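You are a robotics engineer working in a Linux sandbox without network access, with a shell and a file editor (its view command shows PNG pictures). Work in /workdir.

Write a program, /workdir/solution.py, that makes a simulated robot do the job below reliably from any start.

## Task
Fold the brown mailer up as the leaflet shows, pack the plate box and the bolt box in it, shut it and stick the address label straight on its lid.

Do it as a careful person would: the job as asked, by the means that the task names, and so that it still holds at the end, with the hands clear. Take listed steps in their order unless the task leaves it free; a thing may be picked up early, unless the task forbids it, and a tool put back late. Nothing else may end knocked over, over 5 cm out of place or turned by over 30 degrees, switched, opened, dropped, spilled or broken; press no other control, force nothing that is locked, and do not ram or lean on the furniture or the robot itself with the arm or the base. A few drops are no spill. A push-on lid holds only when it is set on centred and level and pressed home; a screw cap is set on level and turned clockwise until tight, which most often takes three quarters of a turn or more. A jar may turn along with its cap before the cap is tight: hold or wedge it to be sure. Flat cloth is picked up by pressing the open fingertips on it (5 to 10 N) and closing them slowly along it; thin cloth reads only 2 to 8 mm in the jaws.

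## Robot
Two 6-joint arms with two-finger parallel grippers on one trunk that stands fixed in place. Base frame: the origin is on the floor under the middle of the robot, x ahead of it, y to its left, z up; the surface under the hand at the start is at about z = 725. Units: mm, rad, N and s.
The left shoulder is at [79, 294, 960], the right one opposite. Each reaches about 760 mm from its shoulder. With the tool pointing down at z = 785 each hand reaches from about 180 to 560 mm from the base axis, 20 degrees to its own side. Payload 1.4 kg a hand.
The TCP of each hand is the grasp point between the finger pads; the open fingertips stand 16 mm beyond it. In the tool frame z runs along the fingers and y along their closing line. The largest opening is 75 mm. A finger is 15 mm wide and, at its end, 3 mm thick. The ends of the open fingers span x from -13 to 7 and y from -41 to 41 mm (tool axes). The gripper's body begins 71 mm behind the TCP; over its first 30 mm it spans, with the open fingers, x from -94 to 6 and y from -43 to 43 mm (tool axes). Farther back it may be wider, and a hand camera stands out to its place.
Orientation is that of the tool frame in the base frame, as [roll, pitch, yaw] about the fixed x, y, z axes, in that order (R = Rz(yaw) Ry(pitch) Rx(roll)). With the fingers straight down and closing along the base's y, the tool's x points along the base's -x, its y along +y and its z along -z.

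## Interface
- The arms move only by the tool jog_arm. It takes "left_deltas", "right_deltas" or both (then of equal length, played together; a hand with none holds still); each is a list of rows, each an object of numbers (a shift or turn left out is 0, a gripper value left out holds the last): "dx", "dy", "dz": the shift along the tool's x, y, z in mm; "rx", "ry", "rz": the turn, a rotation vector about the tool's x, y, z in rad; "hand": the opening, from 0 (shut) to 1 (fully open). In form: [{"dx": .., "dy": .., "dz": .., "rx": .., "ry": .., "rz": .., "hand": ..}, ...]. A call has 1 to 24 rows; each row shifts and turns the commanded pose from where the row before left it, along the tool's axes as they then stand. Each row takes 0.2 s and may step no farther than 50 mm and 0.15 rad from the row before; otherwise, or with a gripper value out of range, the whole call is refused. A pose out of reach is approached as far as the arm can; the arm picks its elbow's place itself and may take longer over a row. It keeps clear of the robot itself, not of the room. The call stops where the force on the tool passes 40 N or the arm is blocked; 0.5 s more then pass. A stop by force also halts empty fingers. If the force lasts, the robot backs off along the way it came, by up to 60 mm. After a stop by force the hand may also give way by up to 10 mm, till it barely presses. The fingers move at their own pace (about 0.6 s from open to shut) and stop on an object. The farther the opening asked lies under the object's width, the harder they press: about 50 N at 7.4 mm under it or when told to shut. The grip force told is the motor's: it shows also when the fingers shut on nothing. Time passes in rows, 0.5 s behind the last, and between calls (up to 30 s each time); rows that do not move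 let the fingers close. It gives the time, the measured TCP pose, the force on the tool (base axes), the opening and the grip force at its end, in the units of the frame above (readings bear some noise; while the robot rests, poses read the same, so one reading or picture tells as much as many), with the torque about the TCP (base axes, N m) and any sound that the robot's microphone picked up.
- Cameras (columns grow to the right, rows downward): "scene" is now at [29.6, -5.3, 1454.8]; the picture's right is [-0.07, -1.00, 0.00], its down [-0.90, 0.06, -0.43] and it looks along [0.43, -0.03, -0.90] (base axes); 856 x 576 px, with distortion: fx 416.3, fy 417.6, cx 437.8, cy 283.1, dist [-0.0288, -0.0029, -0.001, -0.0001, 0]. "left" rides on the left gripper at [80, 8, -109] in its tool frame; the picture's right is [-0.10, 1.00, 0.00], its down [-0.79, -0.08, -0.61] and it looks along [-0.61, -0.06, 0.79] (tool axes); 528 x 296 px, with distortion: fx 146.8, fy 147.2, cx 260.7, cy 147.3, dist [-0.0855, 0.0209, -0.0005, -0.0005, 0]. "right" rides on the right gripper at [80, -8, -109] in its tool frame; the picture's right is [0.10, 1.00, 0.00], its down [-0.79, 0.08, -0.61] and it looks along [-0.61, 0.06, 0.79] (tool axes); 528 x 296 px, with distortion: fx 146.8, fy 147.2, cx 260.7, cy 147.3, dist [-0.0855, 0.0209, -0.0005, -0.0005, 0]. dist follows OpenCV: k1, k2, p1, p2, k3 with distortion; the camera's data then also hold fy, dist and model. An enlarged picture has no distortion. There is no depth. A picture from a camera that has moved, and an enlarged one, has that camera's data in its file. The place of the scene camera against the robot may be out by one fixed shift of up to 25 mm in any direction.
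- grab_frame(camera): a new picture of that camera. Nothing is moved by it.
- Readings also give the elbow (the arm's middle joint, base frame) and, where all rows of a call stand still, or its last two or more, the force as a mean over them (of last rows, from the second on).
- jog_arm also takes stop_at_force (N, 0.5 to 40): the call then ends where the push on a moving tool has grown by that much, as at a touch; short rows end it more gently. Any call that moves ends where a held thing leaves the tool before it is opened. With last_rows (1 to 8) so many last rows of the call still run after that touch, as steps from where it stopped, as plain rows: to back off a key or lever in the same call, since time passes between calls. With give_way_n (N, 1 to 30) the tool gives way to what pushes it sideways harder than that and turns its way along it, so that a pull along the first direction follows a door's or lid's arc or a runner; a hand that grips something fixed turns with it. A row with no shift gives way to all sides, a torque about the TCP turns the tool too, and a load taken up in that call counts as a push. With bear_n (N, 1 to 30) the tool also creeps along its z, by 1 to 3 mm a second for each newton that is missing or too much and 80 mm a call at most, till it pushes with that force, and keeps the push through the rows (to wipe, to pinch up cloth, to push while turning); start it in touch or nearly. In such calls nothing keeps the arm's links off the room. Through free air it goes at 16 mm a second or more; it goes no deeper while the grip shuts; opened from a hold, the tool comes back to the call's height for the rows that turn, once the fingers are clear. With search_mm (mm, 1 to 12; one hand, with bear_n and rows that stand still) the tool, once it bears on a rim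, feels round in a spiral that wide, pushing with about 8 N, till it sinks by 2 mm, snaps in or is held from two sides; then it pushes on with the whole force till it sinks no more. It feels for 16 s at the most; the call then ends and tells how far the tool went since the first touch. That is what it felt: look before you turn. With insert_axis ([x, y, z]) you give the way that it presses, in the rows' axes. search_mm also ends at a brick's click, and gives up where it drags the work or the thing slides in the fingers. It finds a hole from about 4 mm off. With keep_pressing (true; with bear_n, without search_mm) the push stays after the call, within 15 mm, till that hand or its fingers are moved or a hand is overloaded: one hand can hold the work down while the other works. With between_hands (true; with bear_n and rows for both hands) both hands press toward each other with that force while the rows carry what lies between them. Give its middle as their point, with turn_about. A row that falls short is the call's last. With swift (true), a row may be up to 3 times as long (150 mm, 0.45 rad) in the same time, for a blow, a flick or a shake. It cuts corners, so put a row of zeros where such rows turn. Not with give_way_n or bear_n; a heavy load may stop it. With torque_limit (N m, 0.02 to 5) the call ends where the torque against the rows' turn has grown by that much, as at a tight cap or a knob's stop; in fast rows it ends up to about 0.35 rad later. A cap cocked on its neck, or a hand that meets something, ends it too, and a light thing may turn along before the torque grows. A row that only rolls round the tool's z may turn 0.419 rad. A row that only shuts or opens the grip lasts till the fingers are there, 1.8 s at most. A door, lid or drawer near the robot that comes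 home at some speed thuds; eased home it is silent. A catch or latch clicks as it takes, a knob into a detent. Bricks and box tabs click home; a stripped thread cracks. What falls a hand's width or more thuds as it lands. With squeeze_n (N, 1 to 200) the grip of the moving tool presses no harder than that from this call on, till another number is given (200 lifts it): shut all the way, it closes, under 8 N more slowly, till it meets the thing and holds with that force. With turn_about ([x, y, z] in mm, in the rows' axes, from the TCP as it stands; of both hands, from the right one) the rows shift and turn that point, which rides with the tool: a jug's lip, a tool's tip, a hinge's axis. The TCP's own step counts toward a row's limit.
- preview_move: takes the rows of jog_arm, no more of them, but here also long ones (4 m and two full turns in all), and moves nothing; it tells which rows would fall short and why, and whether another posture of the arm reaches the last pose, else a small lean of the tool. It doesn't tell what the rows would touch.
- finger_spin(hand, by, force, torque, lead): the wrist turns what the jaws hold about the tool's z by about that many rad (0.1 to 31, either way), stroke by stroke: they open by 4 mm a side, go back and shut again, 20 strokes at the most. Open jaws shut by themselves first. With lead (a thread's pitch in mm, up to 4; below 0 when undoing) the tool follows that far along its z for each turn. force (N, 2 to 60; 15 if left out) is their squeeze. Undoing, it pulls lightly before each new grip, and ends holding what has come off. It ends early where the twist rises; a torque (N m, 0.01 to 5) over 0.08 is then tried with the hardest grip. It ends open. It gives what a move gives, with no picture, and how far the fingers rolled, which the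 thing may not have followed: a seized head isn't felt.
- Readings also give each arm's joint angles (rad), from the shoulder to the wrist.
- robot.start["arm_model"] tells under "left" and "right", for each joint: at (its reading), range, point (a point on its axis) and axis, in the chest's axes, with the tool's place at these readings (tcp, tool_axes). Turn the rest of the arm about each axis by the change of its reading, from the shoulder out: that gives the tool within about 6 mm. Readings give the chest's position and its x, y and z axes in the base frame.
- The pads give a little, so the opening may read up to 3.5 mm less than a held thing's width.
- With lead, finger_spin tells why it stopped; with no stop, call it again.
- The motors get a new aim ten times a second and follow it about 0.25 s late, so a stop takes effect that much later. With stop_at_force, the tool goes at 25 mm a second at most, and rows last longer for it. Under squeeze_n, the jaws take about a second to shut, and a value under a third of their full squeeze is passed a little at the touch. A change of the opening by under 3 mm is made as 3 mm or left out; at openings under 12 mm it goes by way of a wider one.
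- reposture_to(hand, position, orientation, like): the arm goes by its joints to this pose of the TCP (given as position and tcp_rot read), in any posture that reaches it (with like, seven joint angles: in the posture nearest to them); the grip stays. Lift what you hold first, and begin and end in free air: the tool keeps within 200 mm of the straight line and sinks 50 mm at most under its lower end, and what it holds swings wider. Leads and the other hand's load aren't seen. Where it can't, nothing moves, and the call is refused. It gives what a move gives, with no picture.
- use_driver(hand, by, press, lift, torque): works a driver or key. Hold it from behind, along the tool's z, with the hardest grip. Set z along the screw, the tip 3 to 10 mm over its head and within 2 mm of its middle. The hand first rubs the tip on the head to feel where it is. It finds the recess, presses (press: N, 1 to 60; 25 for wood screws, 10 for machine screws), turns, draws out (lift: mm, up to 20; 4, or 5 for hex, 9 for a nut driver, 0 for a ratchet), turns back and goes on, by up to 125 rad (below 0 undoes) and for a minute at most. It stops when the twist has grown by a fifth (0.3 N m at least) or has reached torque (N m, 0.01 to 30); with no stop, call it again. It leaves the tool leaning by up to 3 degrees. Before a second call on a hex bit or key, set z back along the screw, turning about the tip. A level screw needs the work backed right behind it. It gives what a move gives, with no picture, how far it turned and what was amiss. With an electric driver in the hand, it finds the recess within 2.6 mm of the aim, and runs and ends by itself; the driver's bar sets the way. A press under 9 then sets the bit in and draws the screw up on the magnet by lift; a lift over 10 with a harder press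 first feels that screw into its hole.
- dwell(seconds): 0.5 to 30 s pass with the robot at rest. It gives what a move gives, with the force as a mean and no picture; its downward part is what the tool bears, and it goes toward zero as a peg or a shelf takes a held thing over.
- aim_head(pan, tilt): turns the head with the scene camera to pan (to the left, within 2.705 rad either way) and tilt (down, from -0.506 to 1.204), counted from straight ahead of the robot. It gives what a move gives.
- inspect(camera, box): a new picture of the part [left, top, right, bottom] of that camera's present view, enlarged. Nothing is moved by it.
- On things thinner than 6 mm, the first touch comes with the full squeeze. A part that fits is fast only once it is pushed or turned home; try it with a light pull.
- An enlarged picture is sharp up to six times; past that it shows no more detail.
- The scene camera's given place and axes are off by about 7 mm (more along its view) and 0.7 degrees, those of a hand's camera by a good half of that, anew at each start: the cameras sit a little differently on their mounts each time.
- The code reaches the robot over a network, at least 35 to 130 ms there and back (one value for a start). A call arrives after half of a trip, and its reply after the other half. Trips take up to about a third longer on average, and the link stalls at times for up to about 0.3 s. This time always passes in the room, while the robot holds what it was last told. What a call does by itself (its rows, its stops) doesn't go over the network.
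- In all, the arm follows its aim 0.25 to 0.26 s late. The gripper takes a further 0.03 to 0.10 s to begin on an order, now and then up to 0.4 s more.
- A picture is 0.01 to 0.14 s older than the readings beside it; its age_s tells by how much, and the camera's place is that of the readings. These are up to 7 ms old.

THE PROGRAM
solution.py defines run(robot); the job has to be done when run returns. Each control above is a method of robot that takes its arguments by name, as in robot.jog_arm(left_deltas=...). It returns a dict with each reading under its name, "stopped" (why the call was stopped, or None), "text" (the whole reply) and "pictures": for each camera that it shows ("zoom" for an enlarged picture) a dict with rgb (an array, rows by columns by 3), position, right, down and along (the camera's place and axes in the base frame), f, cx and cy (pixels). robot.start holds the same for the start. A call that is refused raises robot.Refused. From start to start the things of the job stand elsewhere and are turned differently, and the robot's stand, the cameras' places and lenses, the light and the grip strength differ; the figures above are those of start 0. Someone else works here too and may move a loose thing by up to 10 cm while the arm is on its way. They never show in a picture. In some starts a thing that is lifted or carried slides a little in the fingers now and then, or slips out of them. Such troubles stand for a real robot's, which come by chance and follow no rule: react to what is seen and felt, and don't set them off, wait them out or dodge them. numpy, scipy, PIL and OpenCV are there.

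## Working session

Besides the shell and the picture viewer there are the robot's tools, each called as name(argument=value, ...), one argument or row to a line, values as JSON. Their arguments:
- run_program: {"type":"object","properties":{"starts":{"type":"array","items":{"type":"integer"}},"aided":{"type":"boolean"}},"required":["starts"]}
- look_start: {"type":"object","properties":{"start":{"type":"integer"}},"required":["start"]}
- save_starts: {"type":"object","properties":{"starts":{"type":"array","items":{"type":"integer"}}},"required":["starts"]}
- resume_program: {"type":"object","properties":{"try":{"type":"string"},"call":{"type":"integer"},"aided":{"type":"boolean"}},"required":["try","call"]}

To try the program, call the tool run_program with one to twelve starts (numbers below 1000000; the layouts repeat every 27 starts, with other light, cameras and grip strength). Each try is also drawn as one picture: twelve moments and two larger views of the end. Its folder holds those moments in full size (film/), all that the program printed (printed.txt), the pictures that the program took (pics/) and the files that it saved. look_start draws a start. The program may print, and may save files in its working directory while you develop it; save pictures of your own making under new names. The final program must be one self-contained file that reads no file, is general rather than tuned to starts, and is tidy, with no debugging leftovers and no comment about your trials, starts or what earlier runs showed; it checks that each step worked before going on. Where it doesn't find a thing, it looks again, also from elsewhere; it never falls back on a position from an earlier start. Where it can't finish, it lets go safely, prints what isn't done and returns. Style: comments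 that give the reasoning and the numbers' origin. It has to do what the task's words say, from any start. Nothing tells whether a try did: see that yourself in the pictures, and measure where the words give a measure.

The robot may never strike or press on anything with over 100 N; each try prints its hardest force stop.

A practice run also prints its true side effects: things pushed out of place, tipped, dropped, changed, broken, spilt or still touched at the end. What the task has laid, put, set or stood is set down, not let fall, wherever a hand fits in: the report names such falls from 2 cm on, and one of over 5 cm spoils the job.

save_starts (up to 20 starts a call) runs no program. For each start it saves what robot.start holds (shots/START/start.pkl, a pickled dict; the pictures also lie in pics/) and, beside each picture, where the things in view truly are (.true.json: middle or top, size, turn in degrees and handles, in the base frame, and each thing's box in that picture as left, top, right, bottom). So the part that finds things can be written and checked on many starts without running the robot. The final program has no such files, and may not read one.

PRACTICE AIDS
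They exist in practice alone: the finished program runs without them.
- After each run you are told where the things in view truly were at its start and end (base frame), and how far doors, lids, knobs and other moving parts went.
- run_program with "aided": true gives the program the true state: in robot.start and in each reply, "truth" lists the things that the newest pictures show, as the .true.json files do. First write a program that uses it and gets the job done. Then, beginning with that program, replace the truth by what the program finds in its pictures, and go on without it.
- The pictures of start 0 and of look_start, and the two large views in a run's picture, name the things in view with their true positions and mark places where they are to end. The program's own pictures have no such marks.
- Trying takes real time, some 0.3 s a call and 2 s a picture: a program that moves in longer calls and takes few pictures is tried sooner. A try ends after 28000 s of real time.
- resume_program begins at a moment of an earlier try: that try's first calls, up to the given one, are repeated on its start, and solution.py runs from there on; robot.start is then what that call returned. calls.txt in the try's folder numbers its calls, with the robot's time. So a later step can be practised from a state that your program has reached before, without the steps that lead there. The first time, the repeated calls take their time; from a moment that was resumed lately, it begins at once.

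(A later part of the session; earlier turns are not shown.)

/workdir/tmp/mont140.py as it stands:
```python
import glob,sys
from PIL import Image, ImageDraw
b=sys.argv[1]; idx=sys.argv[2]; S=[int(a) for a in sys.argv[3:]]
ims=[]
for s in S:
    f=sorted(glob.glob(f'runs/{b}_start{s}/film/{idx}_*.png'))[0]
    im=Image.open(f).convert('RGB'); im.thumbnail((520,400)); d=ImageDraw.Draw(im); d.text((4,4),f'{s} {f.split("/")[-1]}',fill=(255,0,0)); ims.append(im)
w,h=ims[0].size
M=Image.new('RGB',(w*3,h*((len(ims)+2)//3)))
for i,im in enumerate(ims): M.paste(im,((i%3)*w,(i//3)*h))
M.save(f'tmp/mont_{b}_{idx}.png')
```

View /workdir/tmp/mont_140_07.png

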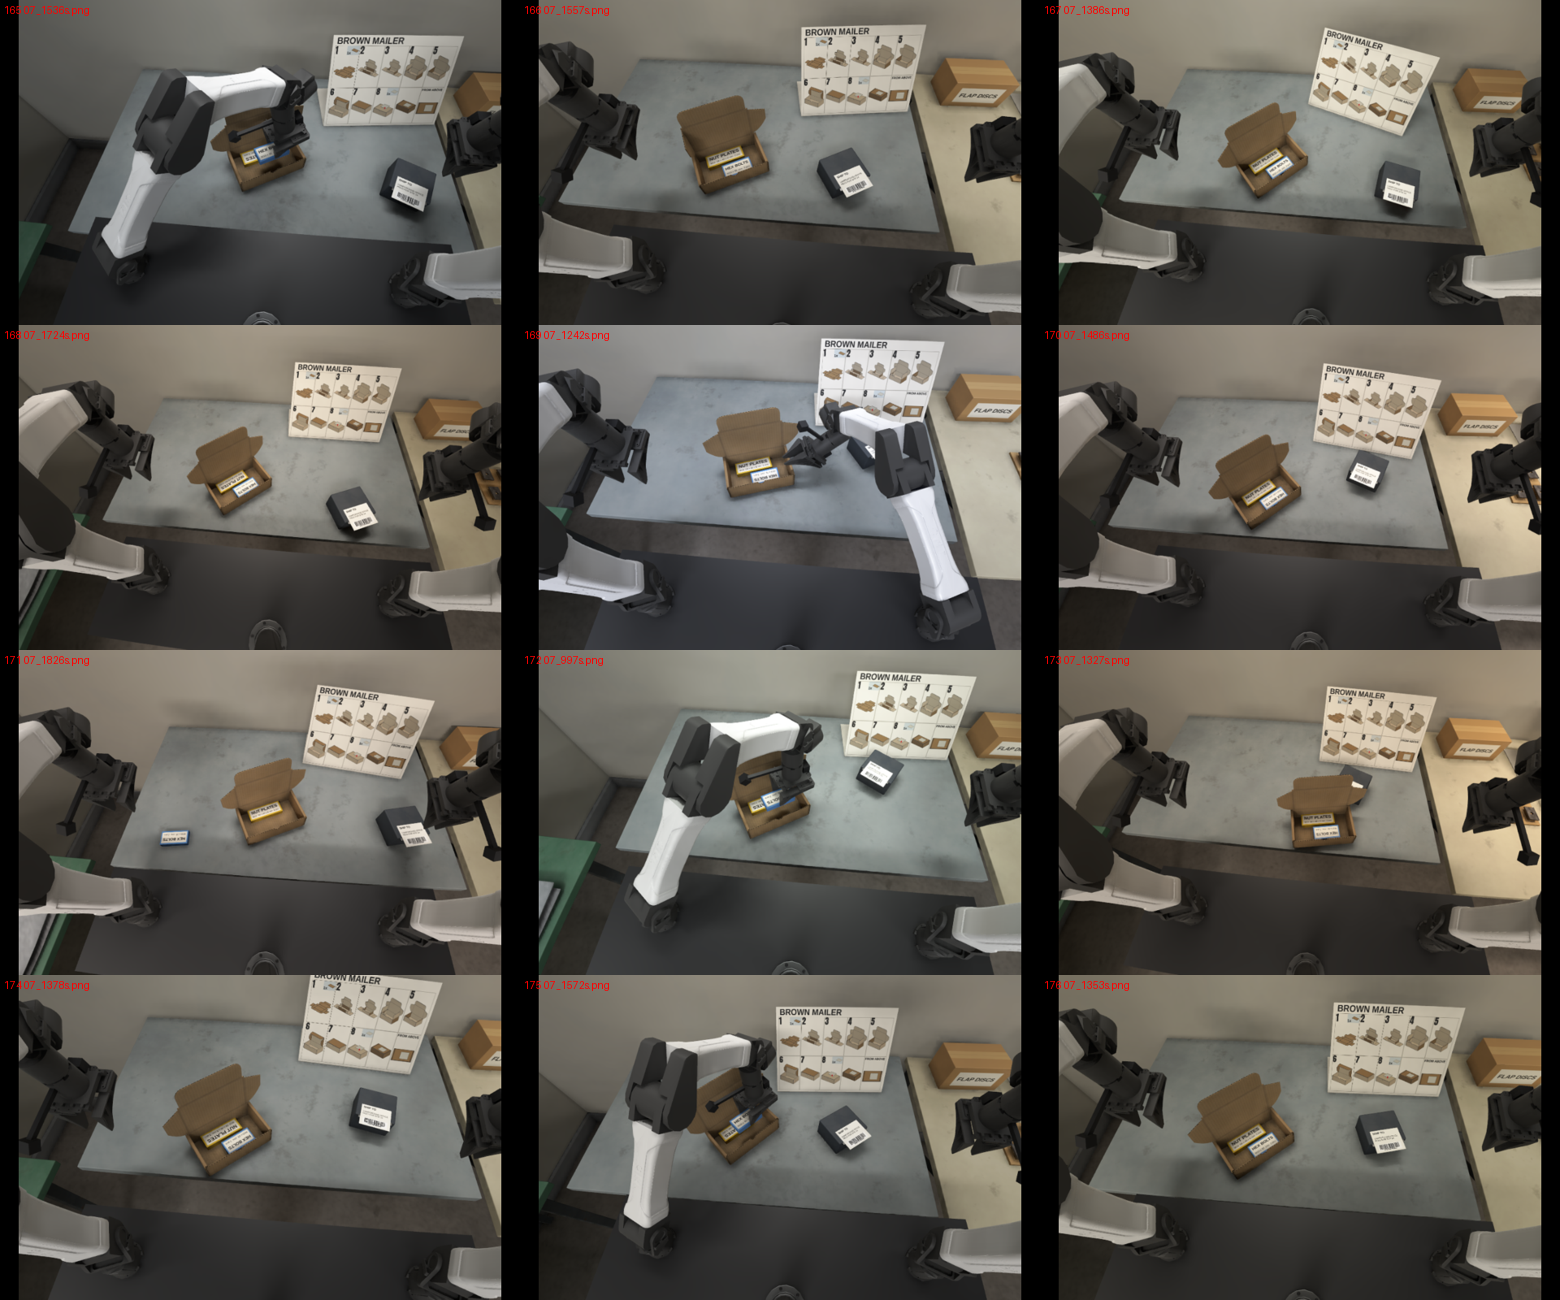

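```bash
cd /workdir; python3 tmp/mont140.py 140 08 165 171 172 175; python3 tmp/mont140.py 140 11 $(seq 165 176)
```

```text
(no output)
```

View /workdir/tmp/mont_140_08.png

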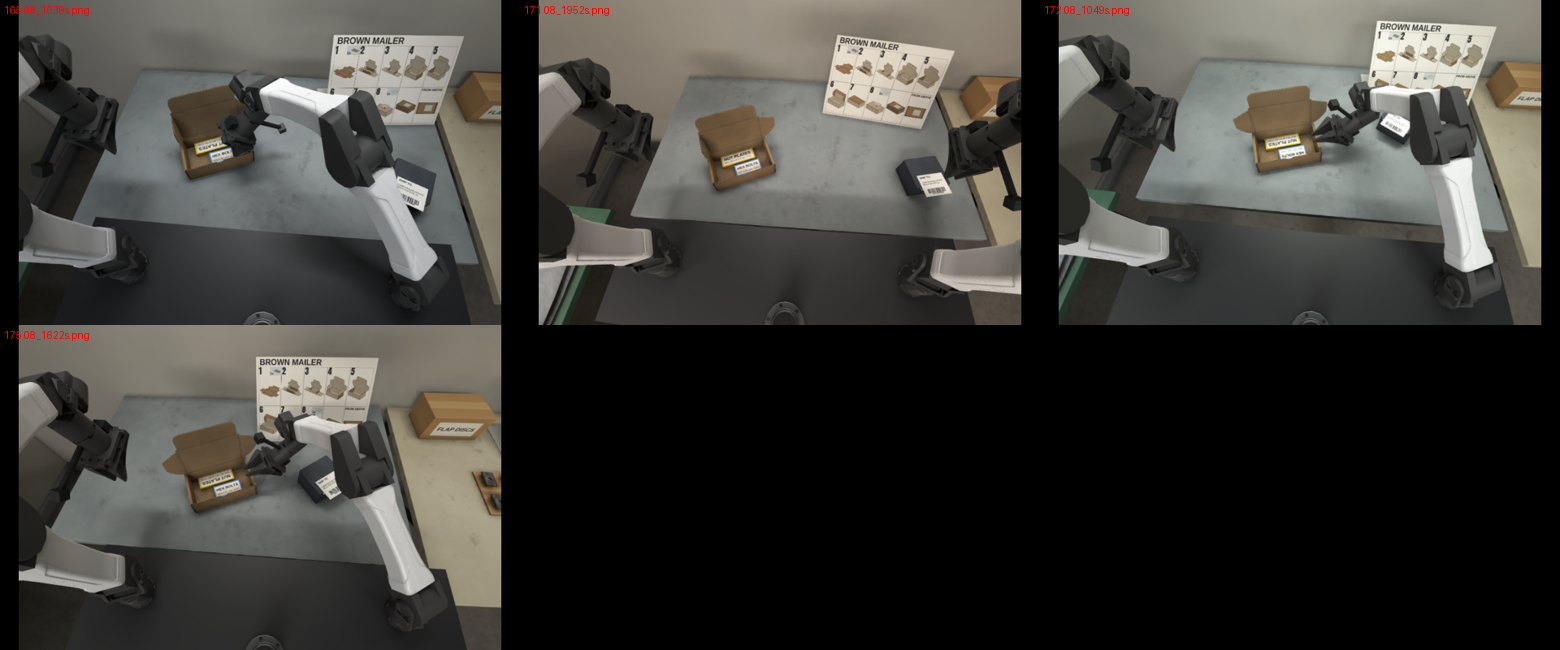

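View /workdir/tmp/mont_140_11.png

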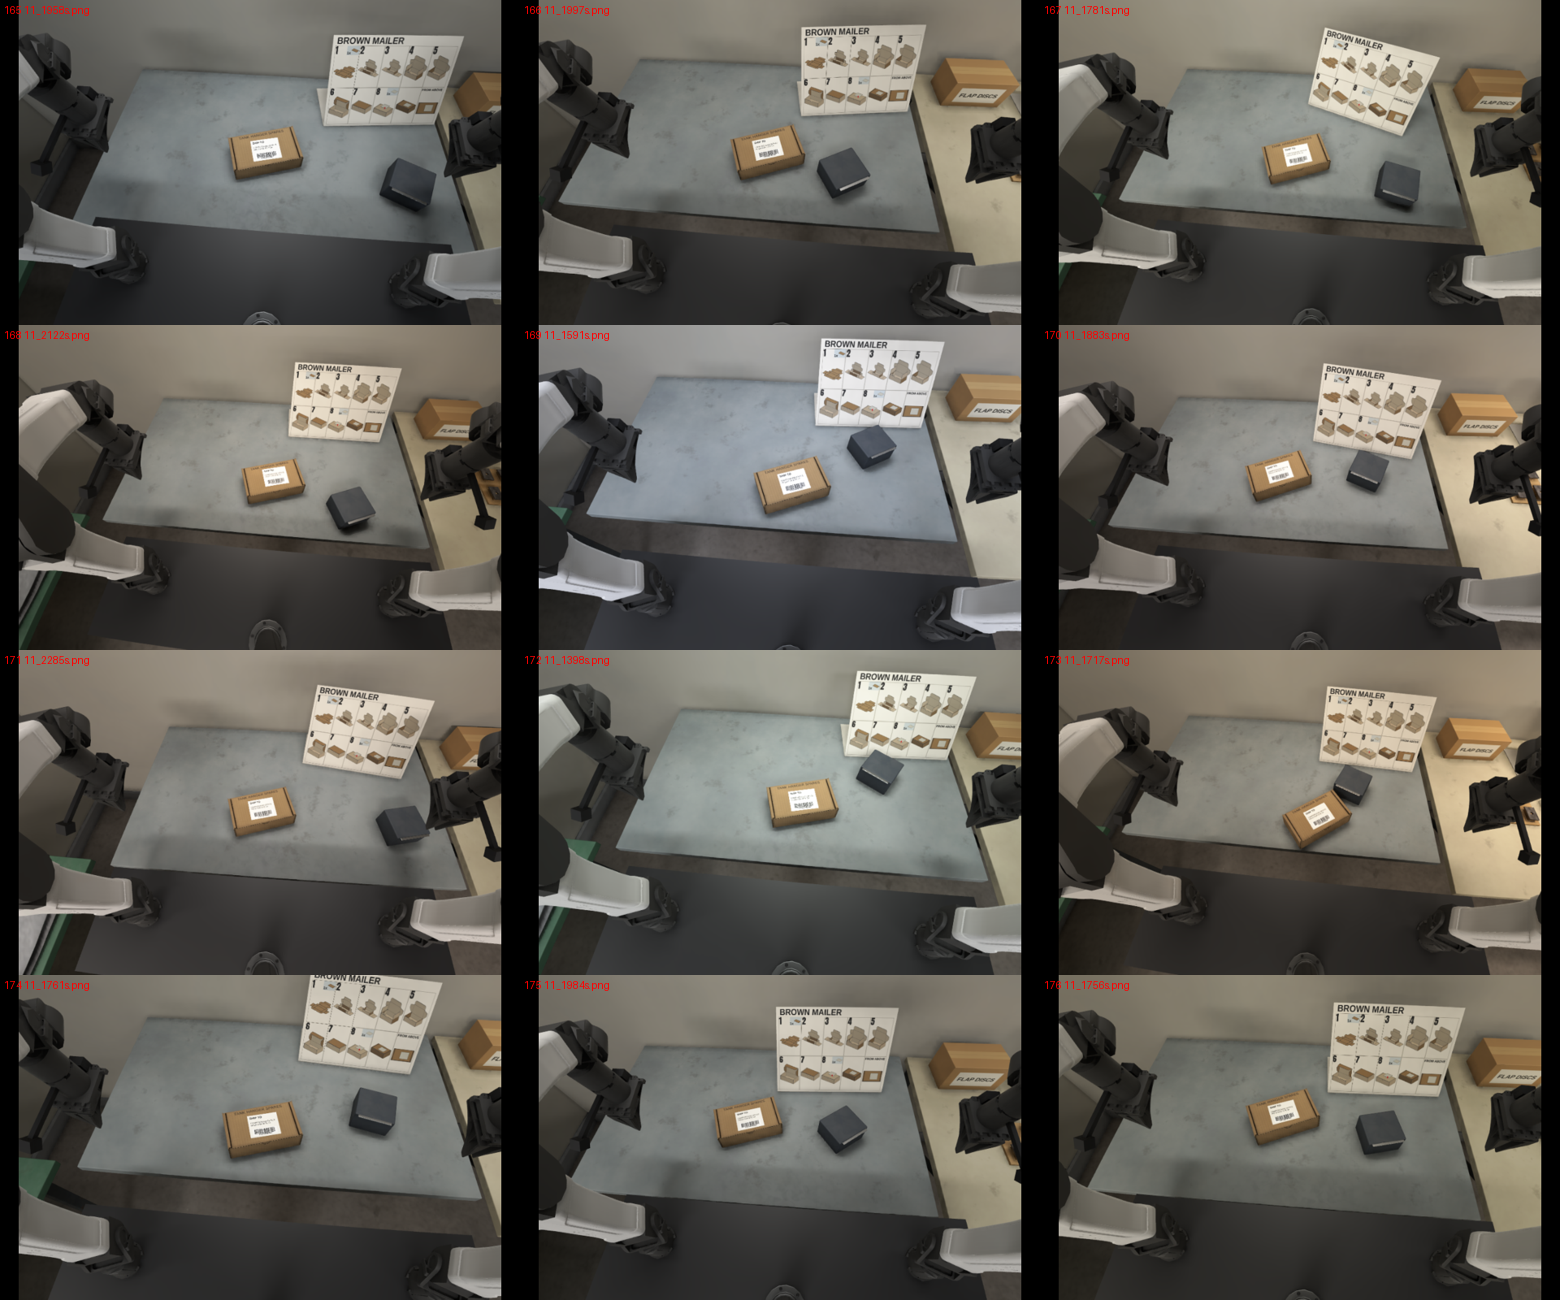

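run_program(
  starts=[177,178,179,180,181,182,183,184,185,186,187,188],
)

```text
start 177: the program ran to its end; ended at 1735 s after 865 calls; force stops 1, the hardest at 40 N; side effects: none; picture: runs/141_start177/film.png
truly, at the start (base frame, mm): brown mailer middle [361.0, 179.0, 726.0], turned -109.0 degrees; plate box middle [375.0, 468.0, 735.0], turned -21.0 degrees; brown mailer inside top [365.0, 178.0, 728.0], turned -109.0 degrees; bolt box middle [302.0, 581.0, 734.0], turned -176.0 degrees; address label middle [501.0, -199.0, 800.0], turned -60.0 degrees; brown mailer right wall top middle [303.0, 14.0, 726.0], turned to 0.0 degrees (shut 90.0, open 0.0); brown mailer right outer wall middle [314.0, 47.0, 726.0], turned to 0.0 degrees (shut 90.0, open 0.0); brown mailer right inner wall middle [291.0, -18.0, 726.0], turned to 0.0 degrees (shut 90.0, open 0.0); brown mailer right front ear middle [231.0, 85.0, 726.0], turned to -0.0 degrees (shut 90.0, open 0.0); brown mailer right back ear middle [403.0, 24.0, 726.0], turned to 0.0 degrees (shut 90.0, open 0.0); brown mailer front wall middle [274.0, 210.0, 726.0], turned to 0.0 degrees (shut 90.0, open 0.0); brown mailer left front ear middle [319.0, 335.0, 726.0], turned to -0.0 degrees (shut 90.0, open 0.0); brown mailer back wall middle [449.0, 148.0, 726.0], turned to -0.0 degrees (shut 90.0, open 0.0); brown mailer right lid wing middle [496.0, 4.0, 726.0], turned to 0.0 degrees (shut 90.0, open 0.0); brown mailer left outer wall middle [408.0, 311.0, 726.0], turned to 0.0 degrees (shut 90.0, open 0.0); brown mailer left wall top middle [419.0, 344.0, 726.0], turned to 0.0 degrees (shut 90.0, open 0.0)
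truly, at the end (base frame, mm): brown mailer middle [482.0, 54.0, 726.0], turned -70.0 degrees; address label middle [477.0, 50.0, 789.0], turned -72.0 degrees; brown mailer left wall top middle [445.0, 153.0, 790.0], turned to 90.3 degrees (shut 90.0, open 0.0); brown mailer left outer wall middle [444.0, 156.0, 758.0], turned to 89.6 degrees (shut 90.0, open 0.0); brown mailer left front ear middle [413.0, 141.0, 757.0], turned to 89.5 degrees (shut 90.0, open 0.0); brown mailer left inner wall middle [446.0, 149.0, 758.0], turned to 89.1 degrees (shut 90.0, open 0.0); brown mailer left lid wing middle [448.0, 145.0, 764.0], turned to 89.1 degrees (shut 90.0, open 0.0); label feeder middle [540.0, -176.0, 762.0], turned -60.0 degrees; brown mailer lid middle [482.0, 54.0, 787.0], turned to 91.0 degrees (shut 90.0, open 0.0); brown mailer front wall middle [423.0, 32.0, 758.0], turned to 89.2 degrees (shut 90.0, open 0.0); brown mailer tuck flap middle [426.0, 33.0, 757.0], turned to 88.6 degrees (shut 90.0, open 0.0); brown mailer right front ear middle [486.0, -57.0, 757.0], turned to 89.5 degrees (shut 90.0, open 0.0)
truly, parts that move: brown mailer right wall top turns from 90 (shut) to 0 (open) degrees: 0 at the start, -0.2 to 97.6 on the way, 91.2 at the end; brown mailer right outer wall turns from 90 (shut) to 0 (open) degrees: 0 at the start, -0.1 to 90.5 on the way, 89.6 at the end; brown mailer right inner wall turns from 90 (shut) to 0 (open) degrees: 0 at the start, 0 to 110.3 on the way, 88.1 at the end; brown mailer right front ear turns from 90 (shut) to 0 (open) degrees: -0 at the start, -0.7 to 158 on the way, 89.5 at the end; brown mailer right back ear turns from 90 (shut) to 0 (open) degrees: 0 at the start, -3.6 to 158.4 on the way, 89.6 at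 the end; brown mailer front wall turns from 90 (shut) to 0 (open) degrees: 0 at the start, 0 to 134.3 on the way, 89.2 at the end; brown mailer left front ear turns from 90 (shut) to 0 (open) degrees: -0 at the start, -0.7 to 154.9 on the way, 89.5 at the end; brown mailer back wall turns from 90 (shut) to 0 (open) degrees: -0 at the start, -0 to 91.2 on the way, 91.2 at the end

start 178: the program ran to its end; ended at 1878 s after 945 calls; force stops 1, the hardest at 40 N; side effects: none; picture: runs/141_start178/film.png
truly, at the start (base frame, mm): brown mailer middle [406.0, 136.0, 726.0], turned -72.0 degrees; plate box middle [373.0, 502.0, 735.0], turned 87.0 degrees; brown mailer inside top [410.0, 137.0, 728.0], turned -72.0 degrees; bolt box middle [476.0, 530.0, 734.0], turned 159.0 degrees; address label middle [416.0, -249.0, 800.0], turned -66.0 degrees; brown mailer right front ear middle [359.0, -18.0, 726.0], turned to -0.0 degrees (shut 90.0, open 0.0); brown mailer front wall middle [318.0, 107.0, 726.0], turned to 0.0 degrees (shut 90.0, open 0.0); brown mailer left inner wall middle [342.0, 335.0, 726.0], turned to 0.0 degrees (shut 90.0, open 0.0); brown mailer left wall top middle [353.0, 302.0, 726.0], turned to 0.0 degrees (shut 90.0, open 0.0); brown mailer left front ear middle [278.0, 234.0, 726.0], turned to -0.0 degrees (shut 90.0, open 0.0); brown mailer left outer wall middle [363.0, 269.0, 726.0], turned to 0.0 degrees (shut 90.0, open 0.0); brown mailer right outer wall middle [449.0, 2.0, 726.0], turned to 0.0 degrees (shut 90.0, open 0.0); brown mailer right wall top middle [459.0, -31.0, 726.0], turned to 0.0 degrees (shut 90.0, open 0.0); brown mailer right inner wall middle [470.0, -64.0, 726.0], turned to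 0.0 degrees (shut 90.0, open 0.0); brown mailer left back ear middle [453.0, 290.0, 726.0], turned to 0.0 degrees (shut 90.0, open 0.0); brown mailer right back ear middle [534.0, 37.0, 726.0], turned to 0.0 degrees (shut 90.0, open 0.0)
truly, at the end (base frame, mm): brown mailer middle [492.0, 97.0, 726.0], turned -66.0 degrees; address label middle [487.0, 90.0, 789.0], turned -68.0 degrees; brown mailer left wall top middle [449.0, 193.0, 790.0], turned to 89.7 degrees (shut 90.0, open 0.0); label feeder middle [458.0, -231.0, 762.0], turned -67.0 degrees; brown mailer left front ear middle [418.0, 179.0, 757.0], turned to 89.5 degrees (shut 90.0, open 0.0); brown mailer left outer wall middle [448.0, 196.0, 758.0], turned to 89.6 degrees (shut 90.0, open 0.0); brown mailer left lid wing middle [453.0, 186.0, 764.0], turned to 89.1 degrees (shut 90.0, open 0.0); brown mailer left inner wall middle [451.0, 189.0, 759.0], turned to 89.7 degrees (shut 90.0, open 0.0); brown mailer lid middle [492.0, 97.0, 787.0], turned to 91.0 degrees (shut 90.0, open 0.0); brown mailer front wall middle [435.0, 71.0, 758.0], turned to 89.2 degrees (shut 90.0, open 0.0); brown mailer tuck flap middle [438.0, 73.0, 757.0], turned to 88.6 degrees (shut 90.0, open 0.0); brown mailer back wall middle [548.0, 121.0, 758.0], turned to 91.2 degrees (shut 90.0, open 0.0)
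truly, parts that move: brown mailer right front ear turns from 90 (shut) to 0 (open) degrees: -0 at the start, -1.5 to 155.9 on the way, 89.5 at the end; brown mailer front wall turns from 90 (shut) to 0 (open) degrees: 0 at the start, 0 to 134.4 on the way, 89.2 at the end; brown mailer left inner wall turns from 90 (shut) to 0 (open) degrees: 0 at the start, 0 to 121 on the way, 89.7 at the end; brown mailer left wall top turns from 90 (shut) to 0 (open) degrees: 0 at the start, -0.1 to 93.2 on the way, 89.7 at the end; brown mailer left front ear turns from 90 (shut) to 0 (open) degrees: -0 at the start, -0.9 to 155 on the way, 89.5 at the end; brown mailer left outer wall turns from 90 (shut) to 0 (open) degrees: 0 at the start, -0.1 to 92.9 on the way, 89.6 at the end; brown mailer right outer wall turns from 90 (shut) to 0 (open) degrees: 0 at the start, -0.1 to 90.5 on the way, 89.6 at the end; brown mailer right wall top turns from 90 (shut) to 0 (open) degrees: 0 at the start, -0.3 to 91.6 on the way, 89.3 at the end

start 179: the program ran to its end; ended at 1597 s after 824 calls; force stops 0; side effects: none; picture: runs/141_start179/film.png
truly, at the start (base frame, mm): brown mailer middle [379.0, 53.0, 726.0], turned -71.0 degrees; plate box middle [469.0, 461.0, 735.0], turned -67.0 degrees; brown mailer inside top [382.0, 54.0, 728.0], turned -71.0 degrees; bolt box middle [589.0, 329.0, 734.0], turned -70.0 degrees; address label middle [538.0, -384.0, 800.0], turned -126.0 degrees; brown mailer front wall middle [291.0, 23.0, 726.0], turned to 0.0 degrees (shut 90.0, open 0.0); brown mailer right front ear middle [335.0, -102.0, 726.0], turned to -0.0 degrees (shut 90.0, open 0.0); brown mailer left wall top middle [322.0, 218.0,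 726.0], turned to 0.0 degrees (shut 90.0, open 0.0); brown mailer left inner wall middle [311.0, 251.0, 726.0], turned to 0.0 degrees (shut 90.0, open 0.0); brown mailer left outer wall middle [333.0, 185.0, 726.0], turned to 0.0 degrees (shut 90.0, open 0.0); brown mailer right outer wall middle [424.0, -80.0, 726.0], turned to 0.0 degrees (shut 90.0, open 0.0); brown mailer left back ear middle [422.0, 208.0, 726.0], turned to 0.0 degrees (shut 90.0, open 0.0); brown mailer right wall top middle [435.0, -113.0, 726.0], turned to 0.0 degrees (shut 90.0, open 0.0); brown mailer left front ear middle [249.0, 148.0, 726.0], turned to -0.0 degrees (shut 90.0, open 0.0); brown mailer right inner wall middle [446.0, -145.0, 726.0], turned to 0.0 degrees (shut 90.0, open 0.0); brown mailer back wall middle [467.0, 83.0, 726.0], turned to -0.0 degrees (shut 90.0, open 0.0)
truly, at the end (base frame, mm): brown mailer middle [430.0, 56.0, 726.0], turned -73.0 degrees; address label middle [425.0, 51.0, 789.0], turned -75.0 degrees; brown mailer left wall top middle [399.0, 157.0, 790.0], turned to 89.5 degrees (shut 90.0, open 0.0); brown mailer left outer wall middle [398.0, 160.0, 758.0], turned to 89.6 degrees (shut 90.0, open 0.0); brown mailer left front ear middle [366.0, 147.0, 757.0], turned to 89.5 degrees (shut 90.0, open 0.0); brown mailer left inner wall middle [400.0, 153.0, 759.0], turned to 89.8 degrees (shut 90.0, open 0.0); brown mailer left lid wing middle [402.0, 150.0, 764.0], turned to 89.1 degrees (shut 90.0, open 0.0); label feeder middle [574.0, -411.0, 762.0], turned -126.0 degrees; brown mailer lid middle [430.0, 56.0, 787.0], turned to 91.0 degrees (shut 90.0, open 0.0); brown mailer front wall middle [370.0, 38.0, 758.0], turned to 89.2 degrees (shut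 90.0, open 0.0); brown mailer tuck flap middle [373.0, 39.0, 757.0], turned to 88.6 degrees (shut 90.0, open 0.0); brown mailer right wall top middle [460.0, -45.0, 790.0], turned to 86.7 degrees (shut 90.0, open 0.0); brown mailer back wall middle [488.0, 74.0, 758.0], turned to 91.2 degrees (shut 90.0, open 0.0); brown mailer right outer wall middle [461.0, -48.0, 758.0], turned to 89.6 degrees (shut 90.0, open 0.0); brown mailer right inner wall middle [459.0, -41.0, 759.0], turned to 92.6 degrees (shut 90.0, open 0.0); brown mailer right lid wing middle [458.0, -37.0, 764.0], turned to 89.1 degrees (shut 90.0, open 0.0)
truly, parts that move: brown mailer front wall turns from 90 (shut) to 0 (open) degrees: 0 at the start, 0 to 134.3 on the way, 89.2 at the end; brown mailer right front ear turns from 90 (shut) to 0 (open) degrees: -0 at the start, -7.8 to 155.9 on the way, 89.5 at the end; brown mailer left wall top turns from 90 (shut) to 0 (open) degrees: 0 at the start, 0 to 91.8 on the way, 89.5 at the end; brown mailer left inner wall turns from 90 (shut) to 0 (open) degrees: 0 at the start, 0 to 122.1 on the way, 89.8 at the end; brown mailer left outer wall turns from 90 (shut) to 0 (open) degrees: 0 at the start, -0.1 to 93 on the way, 89.6 at the end; brown mailer right outer wall turns from 90 (shut) to 0 (open) degrees: 0 at the start, -1.1 to 90.5 on the way, 89.6 at the end; brown mailer left back ear turns from 90 (shut) to 0 (open) degrees: 0 at the start, -4.5 to 159.1 on the way, 89.6 at the end; brown mailer right wall top turns from 90 (shut) to 0 (open) degrees: 0 at the start, -0.2 to 88.5 on the way, 86.7 at the end

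start 180: the program ran to its end; ended at 2022 s after 1048 calls; force stops 2, the hardest at 40 N; side effects: none; picture: runs/141_start180/film.png
truly, at the start (base frame, mm): brown mailer middle [388.0, 95.0, 726.0], turned 144.0 degrees; plate box middle [356.0, 351.0, 735.0], turned 85.0 degrees; brown mailer inside top [386.0, 91.0, 728.0], turned 144.0 degrees; bolt box middle [592.0, 409.0, 734.0], turned -127.0 degrees; address label middle [342.0, -288.0, 800.0], turned -113.0 degrees; brown mailer lid middle [281.0, -55.0, 726.0], turned to -0.0 degrees (shut 90.0, open 0.0); brown mailer right front ear middle [334.0, 246.0, 726.0], turned to -0.0 degrees (shut 90.0, open 0.0); brown mailer tuck flap middle [230.0, -127.0, 726.0], turned to -0.0 degrees (shut 90.0, open 0.0); brown mailer back wall middle [334.0, 19.0, 726.0], turned to -0.0 degrees (shut 90.0, open 0.0); brown mailer right lid wing middle [183.0, 14.0, 726.0], turned to 0.0 degrees (shut 90.0, open 0.0); brown mailer right outer wall middle [275.0, 176.0, 726.0], turned to 0.0 degrees (shut 90.0, open 0.0); brown mailer right wall top middle [246.0, 196.0, 726.0], turned to 0.0 degrees (shut 90.0, open 0.0); brown mailer right inner wall middle [218.0, 216.0, 726.0], turned to 0.0 degrees (shut 90.0, open 0.0); brown mailer left lid wing middle [378.0, -126.0, 726.0], turned to 0.0 degrees (shut 90.0, open 0.0); brown mailer right back ear middle [227.0, 97.0, 726.0], turned to 0.0 degrees (shut 90.0, open 0.0); brown mailer front wall middle [442.0, 170.0, 726.0], turned to 0.0 degrees (shut 90.0, open 0.0)
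truly, at the end (base frame, mm): brown mailer middle [434.0, 80.0, 726.0], turned -69.0 degrees; address label middle [432.0, 79.0, 789.0], turned -70.0 degrees; label feeder middle [384.0, -306.0, 762.0], turned -113.0 degrees; brown mailer left wall top middle [395.0, 178.0, 789.0], turned to 90.6 degrees (shut 90.0, open 0.0); brown mailer left outer wall middle [394.0, 181.0, 758.0], turned to 89.6 degrees (shut 90.0, open 0.0); brown mailer left front ear middle [363.0, 165.0, 757.0], turned to 89.5 degrees (shut 90.0, open 0.0); brown mailer left lid wing middle [399.0, 171.0, 764.0], turned to 89.1 degrees (shut 90.0, open 0.0); brown mailer left inner wall middle [397.0, 174.0, 758.0], turned to 88.7 degrees (shut 90.0, open 0.0); brown mailer lid middle [434.0, 80.0, 787.0], turned to 91.0 degrees (shut 90.0, open 0.0); brown mailer front wall middle [376.0, 57.0, 758.0], turned to 89.2 degrees (shut 90.0, open 0.0); brown mailer tuck flap middle [379.0, 58.0, 757.0], turned to 88.6 degrees (shut 90.0, open 0.0); brown mailer back wall middle [490.0, 102.0, 758.0], turned to 91.2 degrees (shut 90.0, open 0.0); leaflet middle [694.0, -313.0, 858.0], turned -91.0 degrees; brown mailer right front ear middle [440.0, -31.0, 757.0], turned to 89.5 degrees (shut 90.0, open 0.0)
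truly, parts that move: brown mailer lid turns from 90 (shut) to 0 (open) degrees: -0 at the start, -41.2 to 91.1 on the way, 91 at the end; brown mailer right front ear turns from 90 (shut) to 0 (open) degrees: -0 at the start, -0.8 to 153 on the way, 89.5 at the end; brown mailer tuck flap turns from 90 (shut) to 0 (open) degrees: -0 at the start, -9.3 to 136.9 on the way, 88.6 at the end; brown mailer back wall turns from 90 (shut) to 0 (open) degrees: -0 at the start, -0 to 91.2 on the way, 91.2 at the end; brown mailer right lid wing turns from 90 (shut) to 0 (open) degrees: 0 at the start, -0.8 to 145.8 on the way, 89 at the end; brown mailer right outer wall turns from 90 (shut) to 0 (open) degrees: 0 at the start, -0.1 to 90.4 on the way, 89.6 at the end; brown mailer right wall top turns from 90 (shut) to 0 (open) degrees: 0 at the start, -0.2 to 92.2 on the way, 91.6 at the end; brown mailer right inner wall turns from 90 (shut) to 0 (open) degrees: 0 at the start, 0 to 103.3 on the way, 87.8 at the end

start 181: the program ran to its end; ended at 1480 s after 766 calls; force stops 0; side effects: none; picture: runs/141_start181/film.png
truly, at the start (base frame, mm): brown mailer middle [404.0, -72.0, 726.0], turned -84.0 degrees; plate box middle [614.0, 245.0, 735.0], turned 79.0 degrees; brown mailer inside top [408.0, -72.0, 728.0], turned -84.0 degrees; bolt box middle [399.0, 259.0, 734.0], turned 28.0 degrees; address label middle [604.0, -408.0, 800.0], turned -93.0 degrees; brown mailer right front ear middle [327.0, -213.0, 726.0], turned to -0.0 degrees (shut 90.0, open 0.0); brown mailer left inner wall middle [383.0, 136.0, 726.0], turned to 0.0 degrees (shut 90.0, open 0.0); brown mailer right outer wall middle [419.0, -211.0, 726.0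], turned to 0.0 degrees (shut 90.0, open 0.0); brown mailer left wall top middle [386.0, 102.0, 726.0], turned to 0.0 degrees (shut 90.0, open 0.0); brown mailer right wall top middle [422.0, -246.0, 726.0], turned to 0.0 degrees (shut 90.0, open 0.0); brown mailer front wall middle [312.0, -82.0, 726.0], turned to 0.0 degrees (shut 90.0, open 0.0); brown mailer left outer wall middle [390.0, 67.0, 726.0], turned to 0.0 degrees (shut 90.0, open 0.0); brown mailer right inner wall middle [426.0, -280.0, 726.0], turned to 0.0 degrees (shut 90.0, open 0.0); brown mailer left front ear middle [299.0, 50.0, 726.0], turned to -0.0 degrees (shut 90.0, open 0.0); brown mailer right back ear middle [509.0, -194.0, 726.0], turned to 0.0 degrees (shut 90.0, open 0.0); brown mailer left back ear middle [482.0, 69.0, 726.0], turned to 0.0 degrees (shut 90.0, open 0.0)
truly, at the end (base frame, mm): brown mailer middle [465.0, 16.0, 726.0], turned -73.0 degrees; address label middle [460.0, 13.0, 789.0], turned -75.0 degrees; brown mailer left wall top middle [433.0, 117.0, 789.0], turned to 91.6 degrees (shut 90.0, open 0.0); brown mailer left outer wall middle [432.0, 120.0, 758.0], turned to 89.6 degrees (shut 90.0, open 0.0); brown mailer left front ear middle [401.0, 106.0, 757.0], turned to 89.5 degrees (shut 90.0, open 0.0); brown mailer left inner wall middle [435.0, 113.0, 758.0], turned to 87.8 degrees (shut 90.0, open 0.0); brown mailer left lid wing middle [436.0, 109.0, 764.0], turned to 89.0 degrees (shut 90.0, open 0.0); label feeder middle [649.0, -410.0, 762.0], turned -93.0 degrees; brown mailer right wall top middle [496.0, -84.0, 789.0], turned to 92.2 degrees (shut 90.0, open 0.0); brown mailer right outer wall middle [497.0, -87.0, 758.0], turned to 89.6 degrees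 (shut 90.0, open 0.0); brown mailer right lid wing middle [494.0, -77.0, 764.0], turned to 89.0 degrees (shut 90.0, open 0.0); brown mailer right inner wall middle [495.0, -81.0, 758.0], turned to 87.2 degrees (shut 90.0, open 0.0); brown mailer lid middle [465.0, 16.0, 787.0], turned to 91.0 degrees (shut 90.0, open 0.0)
truly, parts that move: brown mailer right front ear turns from 90 (shut) to 0 (open) degrees: -0 at the start, -7.8 to 159.3 on the way, 89.5 at the end; brown mailer left inner wall turns from 90 (shut) to 0 (open) degrees: 0 at the start, 0 to 121.5 on the way, 87.8 at the end; brown mailer right outer wall turns from 90 (shut) to 0 (open) degrees: 0 at the start, 0 to 90.5 on the way, 89.6 at the end; brown mailer left wall top turns from 90 (shut) to 0 (open) degrees: 0 at the start, -0.1 to 93.4 on the way, 91.6 at the end; brown mailer right wall top turns from 90 (shut) to 0 (open) degrees: 0 at the start, 0 to 93.7 on the way, 92.2 at the end; brown mailer front wall turns from 90 (shut) to 0 (open) degrees: 0 at the start, 0 to 134.3 on the way, 89.2 at the end; brown mailer left outer wall turns from 90 (shut) to 0 (open) degrees: 0 at the start, -0.7 to 93.1 on the way, 89.6 at the end; brown mailer right inner wall turns from 90 (shut) to 0 (open) degrees: 0 at the start, 0 to 105.6 on the way, 87.2 at the end

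start 182: the program ran to its end; ended at 1693 s after 827 calls; force stops 1, the hardest at 40 N; side effects: none; picture: runs/141_start182/film.png
truly, at the start (base frame, mm): brown mailer middle [346.0, -32.0, 726.0], turned -90.0 degrees; plate box middle [401.0, 413.0, 735.0], turned 27.0 degrees; brown mailer inside top [350.0, -32.0, 728.0], turned -90.0 degrees; bolt box middle [605.0, 191.0, 734.0], turned 32.0 degrees; address label middle [278.0, -415.0, 800.0], turned -101.0 degrees; brown mailer right outer wall middle [346.0, -172.0, 726.0], turned to 0.0 degrees (shut 90.0, open 0.0); brown mailer front wall middle [253.0, -32.0, 726.0], turned to 0.0 degrees (shut 90.0, open 0.0); brown mailer right front ear middle [254.0, -164.0, 726.0], turned to -0.0 degrees (shut 90.0, open 0.0); brown mailer right wall top middle [345.0, -207.0, 726.0], turned to 0.0 degrees (shut 90.0, open 0.0); brown mailer back wall middle [439.0, -32.0, 726.0], turned to -0.0 degrees (shut 90.0, open 0.0); brown mailer right back ear middle [437.0, -165.0, 726.0], turned to 0.0 degrees (shut 90.0, open 0.0); brown mailer right inner wall middle [345.0, -241.0, 726.0], turned to 0.0 degrees (shut 90.0, open 0.0); brown mailer left outer wall middle [346.0, 108.0, 726.0], turned to 0.0 degrees (shut 90.0, open 0.0); brown mailer left wall top middle [346.0, 143.0, 726.0], turned to 0.0 degrees (shut 90.0, open 0.0); brown mailer left front ear middle [254.0, 100.0, 726.0], turned to -0.0 degrees (shut 90.0, open 0.0); brown mailer left inner wall middle [346.0, 177.0, 726.0], turned to 0.0 degrees (shut 90.0, open 0.0)
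truly, at the end (base frame, mm): brown mailer middle [491.0, 38.0, 726.0], turned -70.0 degrees; address label middle [487.0, 30.0, 789.0], turned -67.0 degrees; label feeder middle [322.0, -423.0, 762.0], turned -101.0 degrees; brown mailer left wall top middle [454.0, 137.0, 790.0], turned to 87.2 degrees (shut 90.0, open 0.0); brown mailer left outer wall middle [453.0, 140.0, 758.0], turned to 89.6 degrees (shut 90.0, open 0.0); brown mailer left front ear middle [422.0, 125.0, 757.0], turned to 89.5 degrees (shut 90.0, open 0.0); brown mailer left inner wall middle [456.0, 133.0, 759.0], turned to 92.1 degrees (shut 90.0, open 0.0); brown mailer left lid wing middle [457.0, 129.0, 764.0], turned to 89.1 degrees (shut 90.0, open 0.0); brown mailer right front ear middle [495.0, -73.0, 757.0], turned to 89.5 degrees (shut 90.0, open 0.0); brown mailer right wall top middle [528.0, -61.0, 789.0], turned to 92.1 degrees (shut 90.0, open 0.0); brown mailer lid middle [491.0, 38.0, 787.0], turned to 91.1 degrees (shut 90.0, open 0.0)
truly, parts that move: brown mailer right outer wall turns from 90 (shut) to 0 (open) degrees: 0 at the start, -0.7 to 90.5 on the way, 89.6 at the end; brown mailer front wall turns from 90 (shut) to 0 (open) degrees: 0 at the start, 0 to 134.4 on the way, 89.3 at the end; brown mailer right front ear turns from 90 (shut) to 0 (open) degrees: -0 at the start, -5.5 to 154 on the way, 89.5 at the end; brown mailer right wall top turns from 90 (shut) to 0 (open) degrees: 0 at the start, -0.2 to 94 on the way, 92.1 at the end; brown mailer back wall turns from 90 (shut) to 0 (open) degrees: -0 at the start, -0 to 91.2 on the way, 91.1 at the end; brown mailer right back ear turns from 90 (shut) to 0 (open) degrees: 0 at the start, -4.6 to 158.7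 on the way, 89.5 at the end; brown mailer right inner wall turns from 90 (shut) to 0 (open) degrees: 0 at the start, 0 to 102.9 on the way, 87.2 at the end; brown mailer left outer wall turns from 90 (shut) to 0 (open) degrees: 0 at the start, -0.1 to 93 on the way, 89.6 at the end

start 183: the program ran to its end; ended at 1777 s after 879 calls; force stops 1, the hardest at 40 N; side effects: none; picture: runs/141_start183/film.png
truly, at the start (base frame, mm): brown mailer middle [487.0, 141.0, 726.0], turned -35.0 degrees; plate box middle [323.0, 417.0, 735.0], turned 173.0 degrees; brown mailer inside top [489.0, 145.0, 728.0], turned -35.0 degrees; bolt box middle [526.0, 478.0, 734.0], turned -39.0 degrees; address label middle [489.0, -246.0, 800.0], turned -127.0 degrees; brown mailer left inner wall middle [315.0, 260.0, 726.0], turned to 0.0 degrees (shut 90.0, open 0.0); brown mailer left back ear middle [430.0, 292.0, 726.0], turned to 0.0 degrees (shut 90.0, open 0.0); brown mailer left wall top middle [343.0, 241.0, 726.0], turned to 0.0 degrees (shut 90.0, open 0.0); brown mailer left outer wall middle [372.0, 221.0, 726.0], turned to 0.0 degrees (shut 90.0, open 0.0); brown mailer left lid wing middle [493.0, 362.0, 726.0], turned to 0.0 degrees (shut 90.0, open 0.0); brown mailer left front ear middle [326.0, 141.0, 726.0], turned to -0.0 degrees (shut 90.0, open 0.0); brown mailer front wall middle [434.0, 65.0, 726.0], turned to 0.0 degrees (shut 90.0, open 0.0); brown mailer back wall middle [540.0, 218.0, 726.0], turned to -0.0 degrees (shut 90.0, open 0.0); brown mailer right front ear middle [544.0, -9.0, 726.0], turned to -0.0 degrees (shut 90.0, open 0.0); brown mailer lid middle [592.0, 293.0, 726.0], turned to -0.0 degrees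 (shut 90.0, open 0.0); brown mailer tuck flap middle [642.0, 365.0, 726.0], turned to -0.0 degrees (shut 90.0, open 0.0)
truly, at the end (base frame, mm): brown mailer middle [442.0, 78.0, 726.0], turned -70.0 degrees; address label middle [437.0, 72.0, 789.0], turned -72.0 degrees; brown mailer left wall top middle [405.0, 176.0, 790.0], turned to 83.4 degrees (shut 90.0, open 0.0); label feeder middle [524.0, -274.0, 762.0], turned -126.0 degrees; brown mailer left outer wall middle [404.0, 179.0, 758.0], turned to 89.6 degrees (shut 90.0, open 0.0); brown mailer left front ear middle [373.0, 164.0, 757.0], turned to 89.5 degrees (shut 90.0, open 0.0); brown mailer left inner wall middle [406.0, 173.0, 759.0], turned to 95.9 degrees (shut 90.0, open 0.0); brown mailer left lid wing middle [408.0, 169.0, 764.0], turned to 89.1 degrees (shut 90.0, open 0.0); brown mailer lid middle [442.0, 78.0, 787.0], turned to 91.0 degrees (shut 90.0, open 0.0); brown mailer front wall middle [384.0, 56.0, 758.0], turned to 89.2 degrees (shut 90.0, open 0.0); brown mailer tuck flap middle [387.0, 57.0, 757.0], turned to 88.6 degrees (shut 90.0, open 0.0); brown mailer back wall middle [499.0, 99.0, 758.0], turned to 91.2 degrees (shut 90.0, open 0.0); brown mailer right front ear middle [446.0, -33.0, 757.0], turned to 89.5 degrees (shut 90.0, open 0.0); brown mailer right wall top middle [479.0, -21.0, 789.0], turned to 92.0 degrees (shut 90.0, open 0.0)
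truly, parts that move: brown mailer left inner wall turns from 90 (shut) to 0 (open) degrees: 0 at the start, 0 to 121.4 on the way, 95.9 at the end; brown mailer left back ear turns from 90 (shut) to 0 (open) degrees: 0 at the start, -3.6 to 157.3 on the way, 89.6 at the end; brown mailer left wall top turns from 90 (shut) to 0 (open) degrees: 0 at the start, -0.2 to 85.4 on the way, 83.4 at the end; brown mailer left outer wall turns from 90 (shut) to 0 (open) degrees: 0 at the start, -0.1 to 93.2 on the way, 89.6 at the end; brown mailer left lid wing turns from 90 (shut) to 0 (open) degrees: 0 at the start, -11.2 to 145.4 on the way, 89.1 at the end; brown mailer left front ear turns from 90 (shut) to 0 (open) degrees: -0 at the start, -0.7 to 153.6 on the way, 89.5 at the end; brown mailer front wall turns from 90 (shut) to 0 (open) degrees: 0 at the start, -0.1 to 134.3 on the way, 89.2 at the end; brown mailer back wall turns from 90 (shut) to 0 (open) degrees: -0 at the start, -0 to 91.2 on the way, 91.2 at the end
Backing out at 1324 s: the box is not between the fingers

start 184: the program ran to its end; ended at 1717 s after 845 calls; force stops 0; side effects: none; picture: runs/141_start184/film.png
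truly, at the start (base frame, mm): brown mailer middle [382.0, -15.0, 726.0], turned -69.0 degrees; plate box middle [450.0, 444.0, 735.0], turned 128.0 degrees; brown mailer inside top [386.0, -14.0, 728.0], turned -69.0 degrees; bolt box middle [610.0, 383.0, 734.0], turned 145.0 degrees; address label middle [369.0, -329.0, 800.0], turned -83.0 degrees; label feeder middle [414.0, -324.0, 762.0], turned -83.0 degrees; brown mailer right inner wall middle [456.0, -211.0, 726.0], turned to 0.0 degrees (shut 90.0, open 0.0); brown mailer right front ear middle [343.0, -172.0, 726.0], turned to -0.0 degrees (shut 90.0, open 0.0); brown mailer right wall top middle [444.0, -179.0, 726.0], turned to 0.0 degrees (shut 90.0, open 0.0); brown mailer right outer wall middle [432.0, -146.0, 726.0], turned to 0.0 degrees (shut 90.0, open 0.0); brown mailer right back ear middle [515.0, -107.0, 726.0], turned to 0.0 degrees (shut 90.0, open 0.0); leaflet middle [776.0, -341.0, 858.0], turned -101.0 degrees; brown mailer left inner wall middle [308.0, 180.0, 726.0], turned to 0.0 degrees (shut 90.0, open 0.0)
truly, at the end (base frame, mm): brown mailer middle [456.0, 76.0, 726.0], turned -71.0 degrees; address label middle [451.0, 70.0, 789.0], turned -73.0 degrees; label feeder middle [414.0, -324.0, 762.0], turned -83.0 degrees; brown mailer left wall top middle [421.0, 176.0, 790.0], turned to 86.2 degrees (shut 90.0, open 0.0); brown mailer left outer wall middle [420.0, 179.0, 758.0], turned to 89.6 degrees (shut 90.0, open 0.0); brown mailer left front ear middle [389.0, 164.0, 757.0], turned to 89.5 degrees (shut 90.0, open 0.0); brown mailer left inner wall middle [423.0, 172.0, 759.0], turned to 93.1 degrees (shut 90.0, open 0.0); brown mailer left lid wing middle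 [424.0, 168.0, 764.0], turned to 89.1 degrees (shut 90.0, open 0.0); brown mailer lid middle [456.0, 77.0, 787.0], turned to 91.0 degrees (shut 90.0, open 0.0); brown mailer front wall middle [398.0, 56.0, 758.0], turned to 89.2 degrees (shut 90.0, open 0.0); brown mailer tuck flap middle [400.0, 57.0, 757.0], turned to 88.6 degrees (shut 90.0, open 0.0); brown mailer back wall middle [514.0, 97.0, 758.0], turned to 91.2 degrees (shut 90.0, open 0.0); brown mailer right front ear middle [458.0, -34.0, 757.0], turned to 89.5 degrees (shut 90.0, open 0.0)
truly, parts that move: brown mailer right inner wall turns from 90 (shut) to 0 (open) degrees: 0 at the start, 0 to 128.2 on the way, 89.1 at the end; brown mailer right front ear turns from 90 (shut) to 0 (open) degrees: -0 at the start, -0.3 to 156.9 on the way, 89.5 at the end; brown mailer right wall top turns from 90 (shut) to 0 (open) degrees: 0 at the start, -0.2 to 92.4 on the way, 90.2 at the end; brown mailer right outer wall turns from 90 (shut) to 0 (open) degrees: 0 at the start, -0.1 to 90.5 on the way, 89.6 at the end; brown mailer right back ear turns from 90 (shut) to 0 (open) degrees: 0 at the start, -3.3 to 159.5 on the way, 89.5 at the end; brown mailer left inner wall turns from 90 (shut) to 0 (open) degrees: 0 at the start, 0 to 121.3 on the way, 93.1 at the end; brown mailer left wall top turns from 90 (shut) to 0 (open) degrees: 0 at the start, -0.2 to 87.8 on the way, 86.2 at the end; brown mailer left outer wall turns from 90 (shut) to 0 (open) degrees: 0 at the start, -0.1 to 93.4 on the way, 89.6 at the end

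start 185: the program ran to its end; ended at 1719 s after 857 calls; force stops 0; side effects: none; picture: runs/141_start185/film.png
truly, at the start (base frame, mm): brown mailer middle [436.0, 125.0, 726.0], turned 59.0 degrees; plate box middle [388.0, 431.0, 735.0], turned -11.0 degrees; brown mailer inside top [432.0, 127.0, 728.0], turned 59.0 degrees; bolt box middle [635.0, 449.0, 734.0], turned -24.0 degrees; address label middle [545.0, -276.0, 800.0], turned -126.0 degrees; brown mailer right lid wing middle [338.0, 323.0, 726.0], turned to 0.0 degrees (shut 90.0, open 0.0); brown mailer right back ear middle [424.0, 286.0, 726.0], turned to 0.0 degrees (shut 90.0, open 0.0); brown mailer lid middle [277.0, 219.0, 726.0], turned to -0.0 degrees (shut 90.0, open 0.0); brown mailer left inner wall middle [329.0, -55.0, 726.0], turned to 0.0 degrees (shut 90.0, open 0.0); brown mailer left wall top middle [346.0, -25.0, 726.0], turned to 0.0 degrees (shut 90.0, open 0.0); brown mailer left back ear middle [289.0, 58.0, 726.0], turned to 0.0 degrees (shut 90.0, open 0.0); brown mailer tuck flap middle [202.0, 264.0, 726.0], turned to -0.0 degrees (shut 90.0, open 0.0); brown mailer back wall middle [356.0, 173.0, 726.0], turned to -0.0 degrees (shut 90.0, open 0.0); brown mailer left outer wall middle [364.0, 5.0, 726.0], turned to 0.0 degrees (shut 90.0, open 0.0); brown mailer right outer wall middle [507.0, 245.0, 726.0], turned to 0.0 degrees (shut 90.0, open 0.0); brown mailer right wall top middle [525.0, 275.0, 726.0], turned to 0.0 degrees (shut 90.0, open 0.0)
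truly, at the end (base frame, mm): brown mailer middle [453.0, -16.0, 726.0], turned -75.0 degrees; address label middle [448.0, -19.0, 789.0], turned -76.0 degrees; label feeder middle [581.0, -303.0, 762.0], turned -126.0 degrees; brown mailer right wall top middle [480.0, -118.0, 789.0], turned to 91.3 degrees (shut 90.0, open 0.0); brown mailer left wall top middle [426.0, 86.0, 790.0], turned to 84.0 degrees (shut 90.0, open 0.0); brown mailer left outer wall middle [425.0, 89.0, 758.0], turned to 89.6 degrees (shut 90.0, open 0.0); brown mailer right outer wall middle [481.0, -121.0, 758.0], turned to 89.6 degrees (shut 90.0, open 0.0); brown mailer left front ear middle [393.0, 77.0, 757.0], turned to 89.5 degrees (shut 90.0, open 0.0); brown mailer right lid wing middle [478.0, -110.0, 764.0], turned to 89.1 degrees (shut 90.0, open 0.0); brown mailer right inner wall middle [479.0, -114.0, 758.0], turned to 88.1 degrees (shut 90.0, open 0.0); brown mailer left inner wall middle [427.0, 82.0, 759.0], turned to 95.3 degrees (shut 90.0, open 0.0); brown mailer left lid wing middle [428.0, 78.0, 764.0], turned to 89.1 degrees (shut 90.0, open 0.0); brown mailer front wall middle [393.0, -32.0, 758.0], turned to 89.2 degrees (shut 90.0, open 0.0); brown mailer tuck flap middle [396.0, -31.0, 757.0], turned to 88.6 degrees (shut 90.0, open 0.0); brown mailer lid middle [453.0, -16.0, 787.0], turned to 91.0 degrees (shut 90.0, open 0.0)
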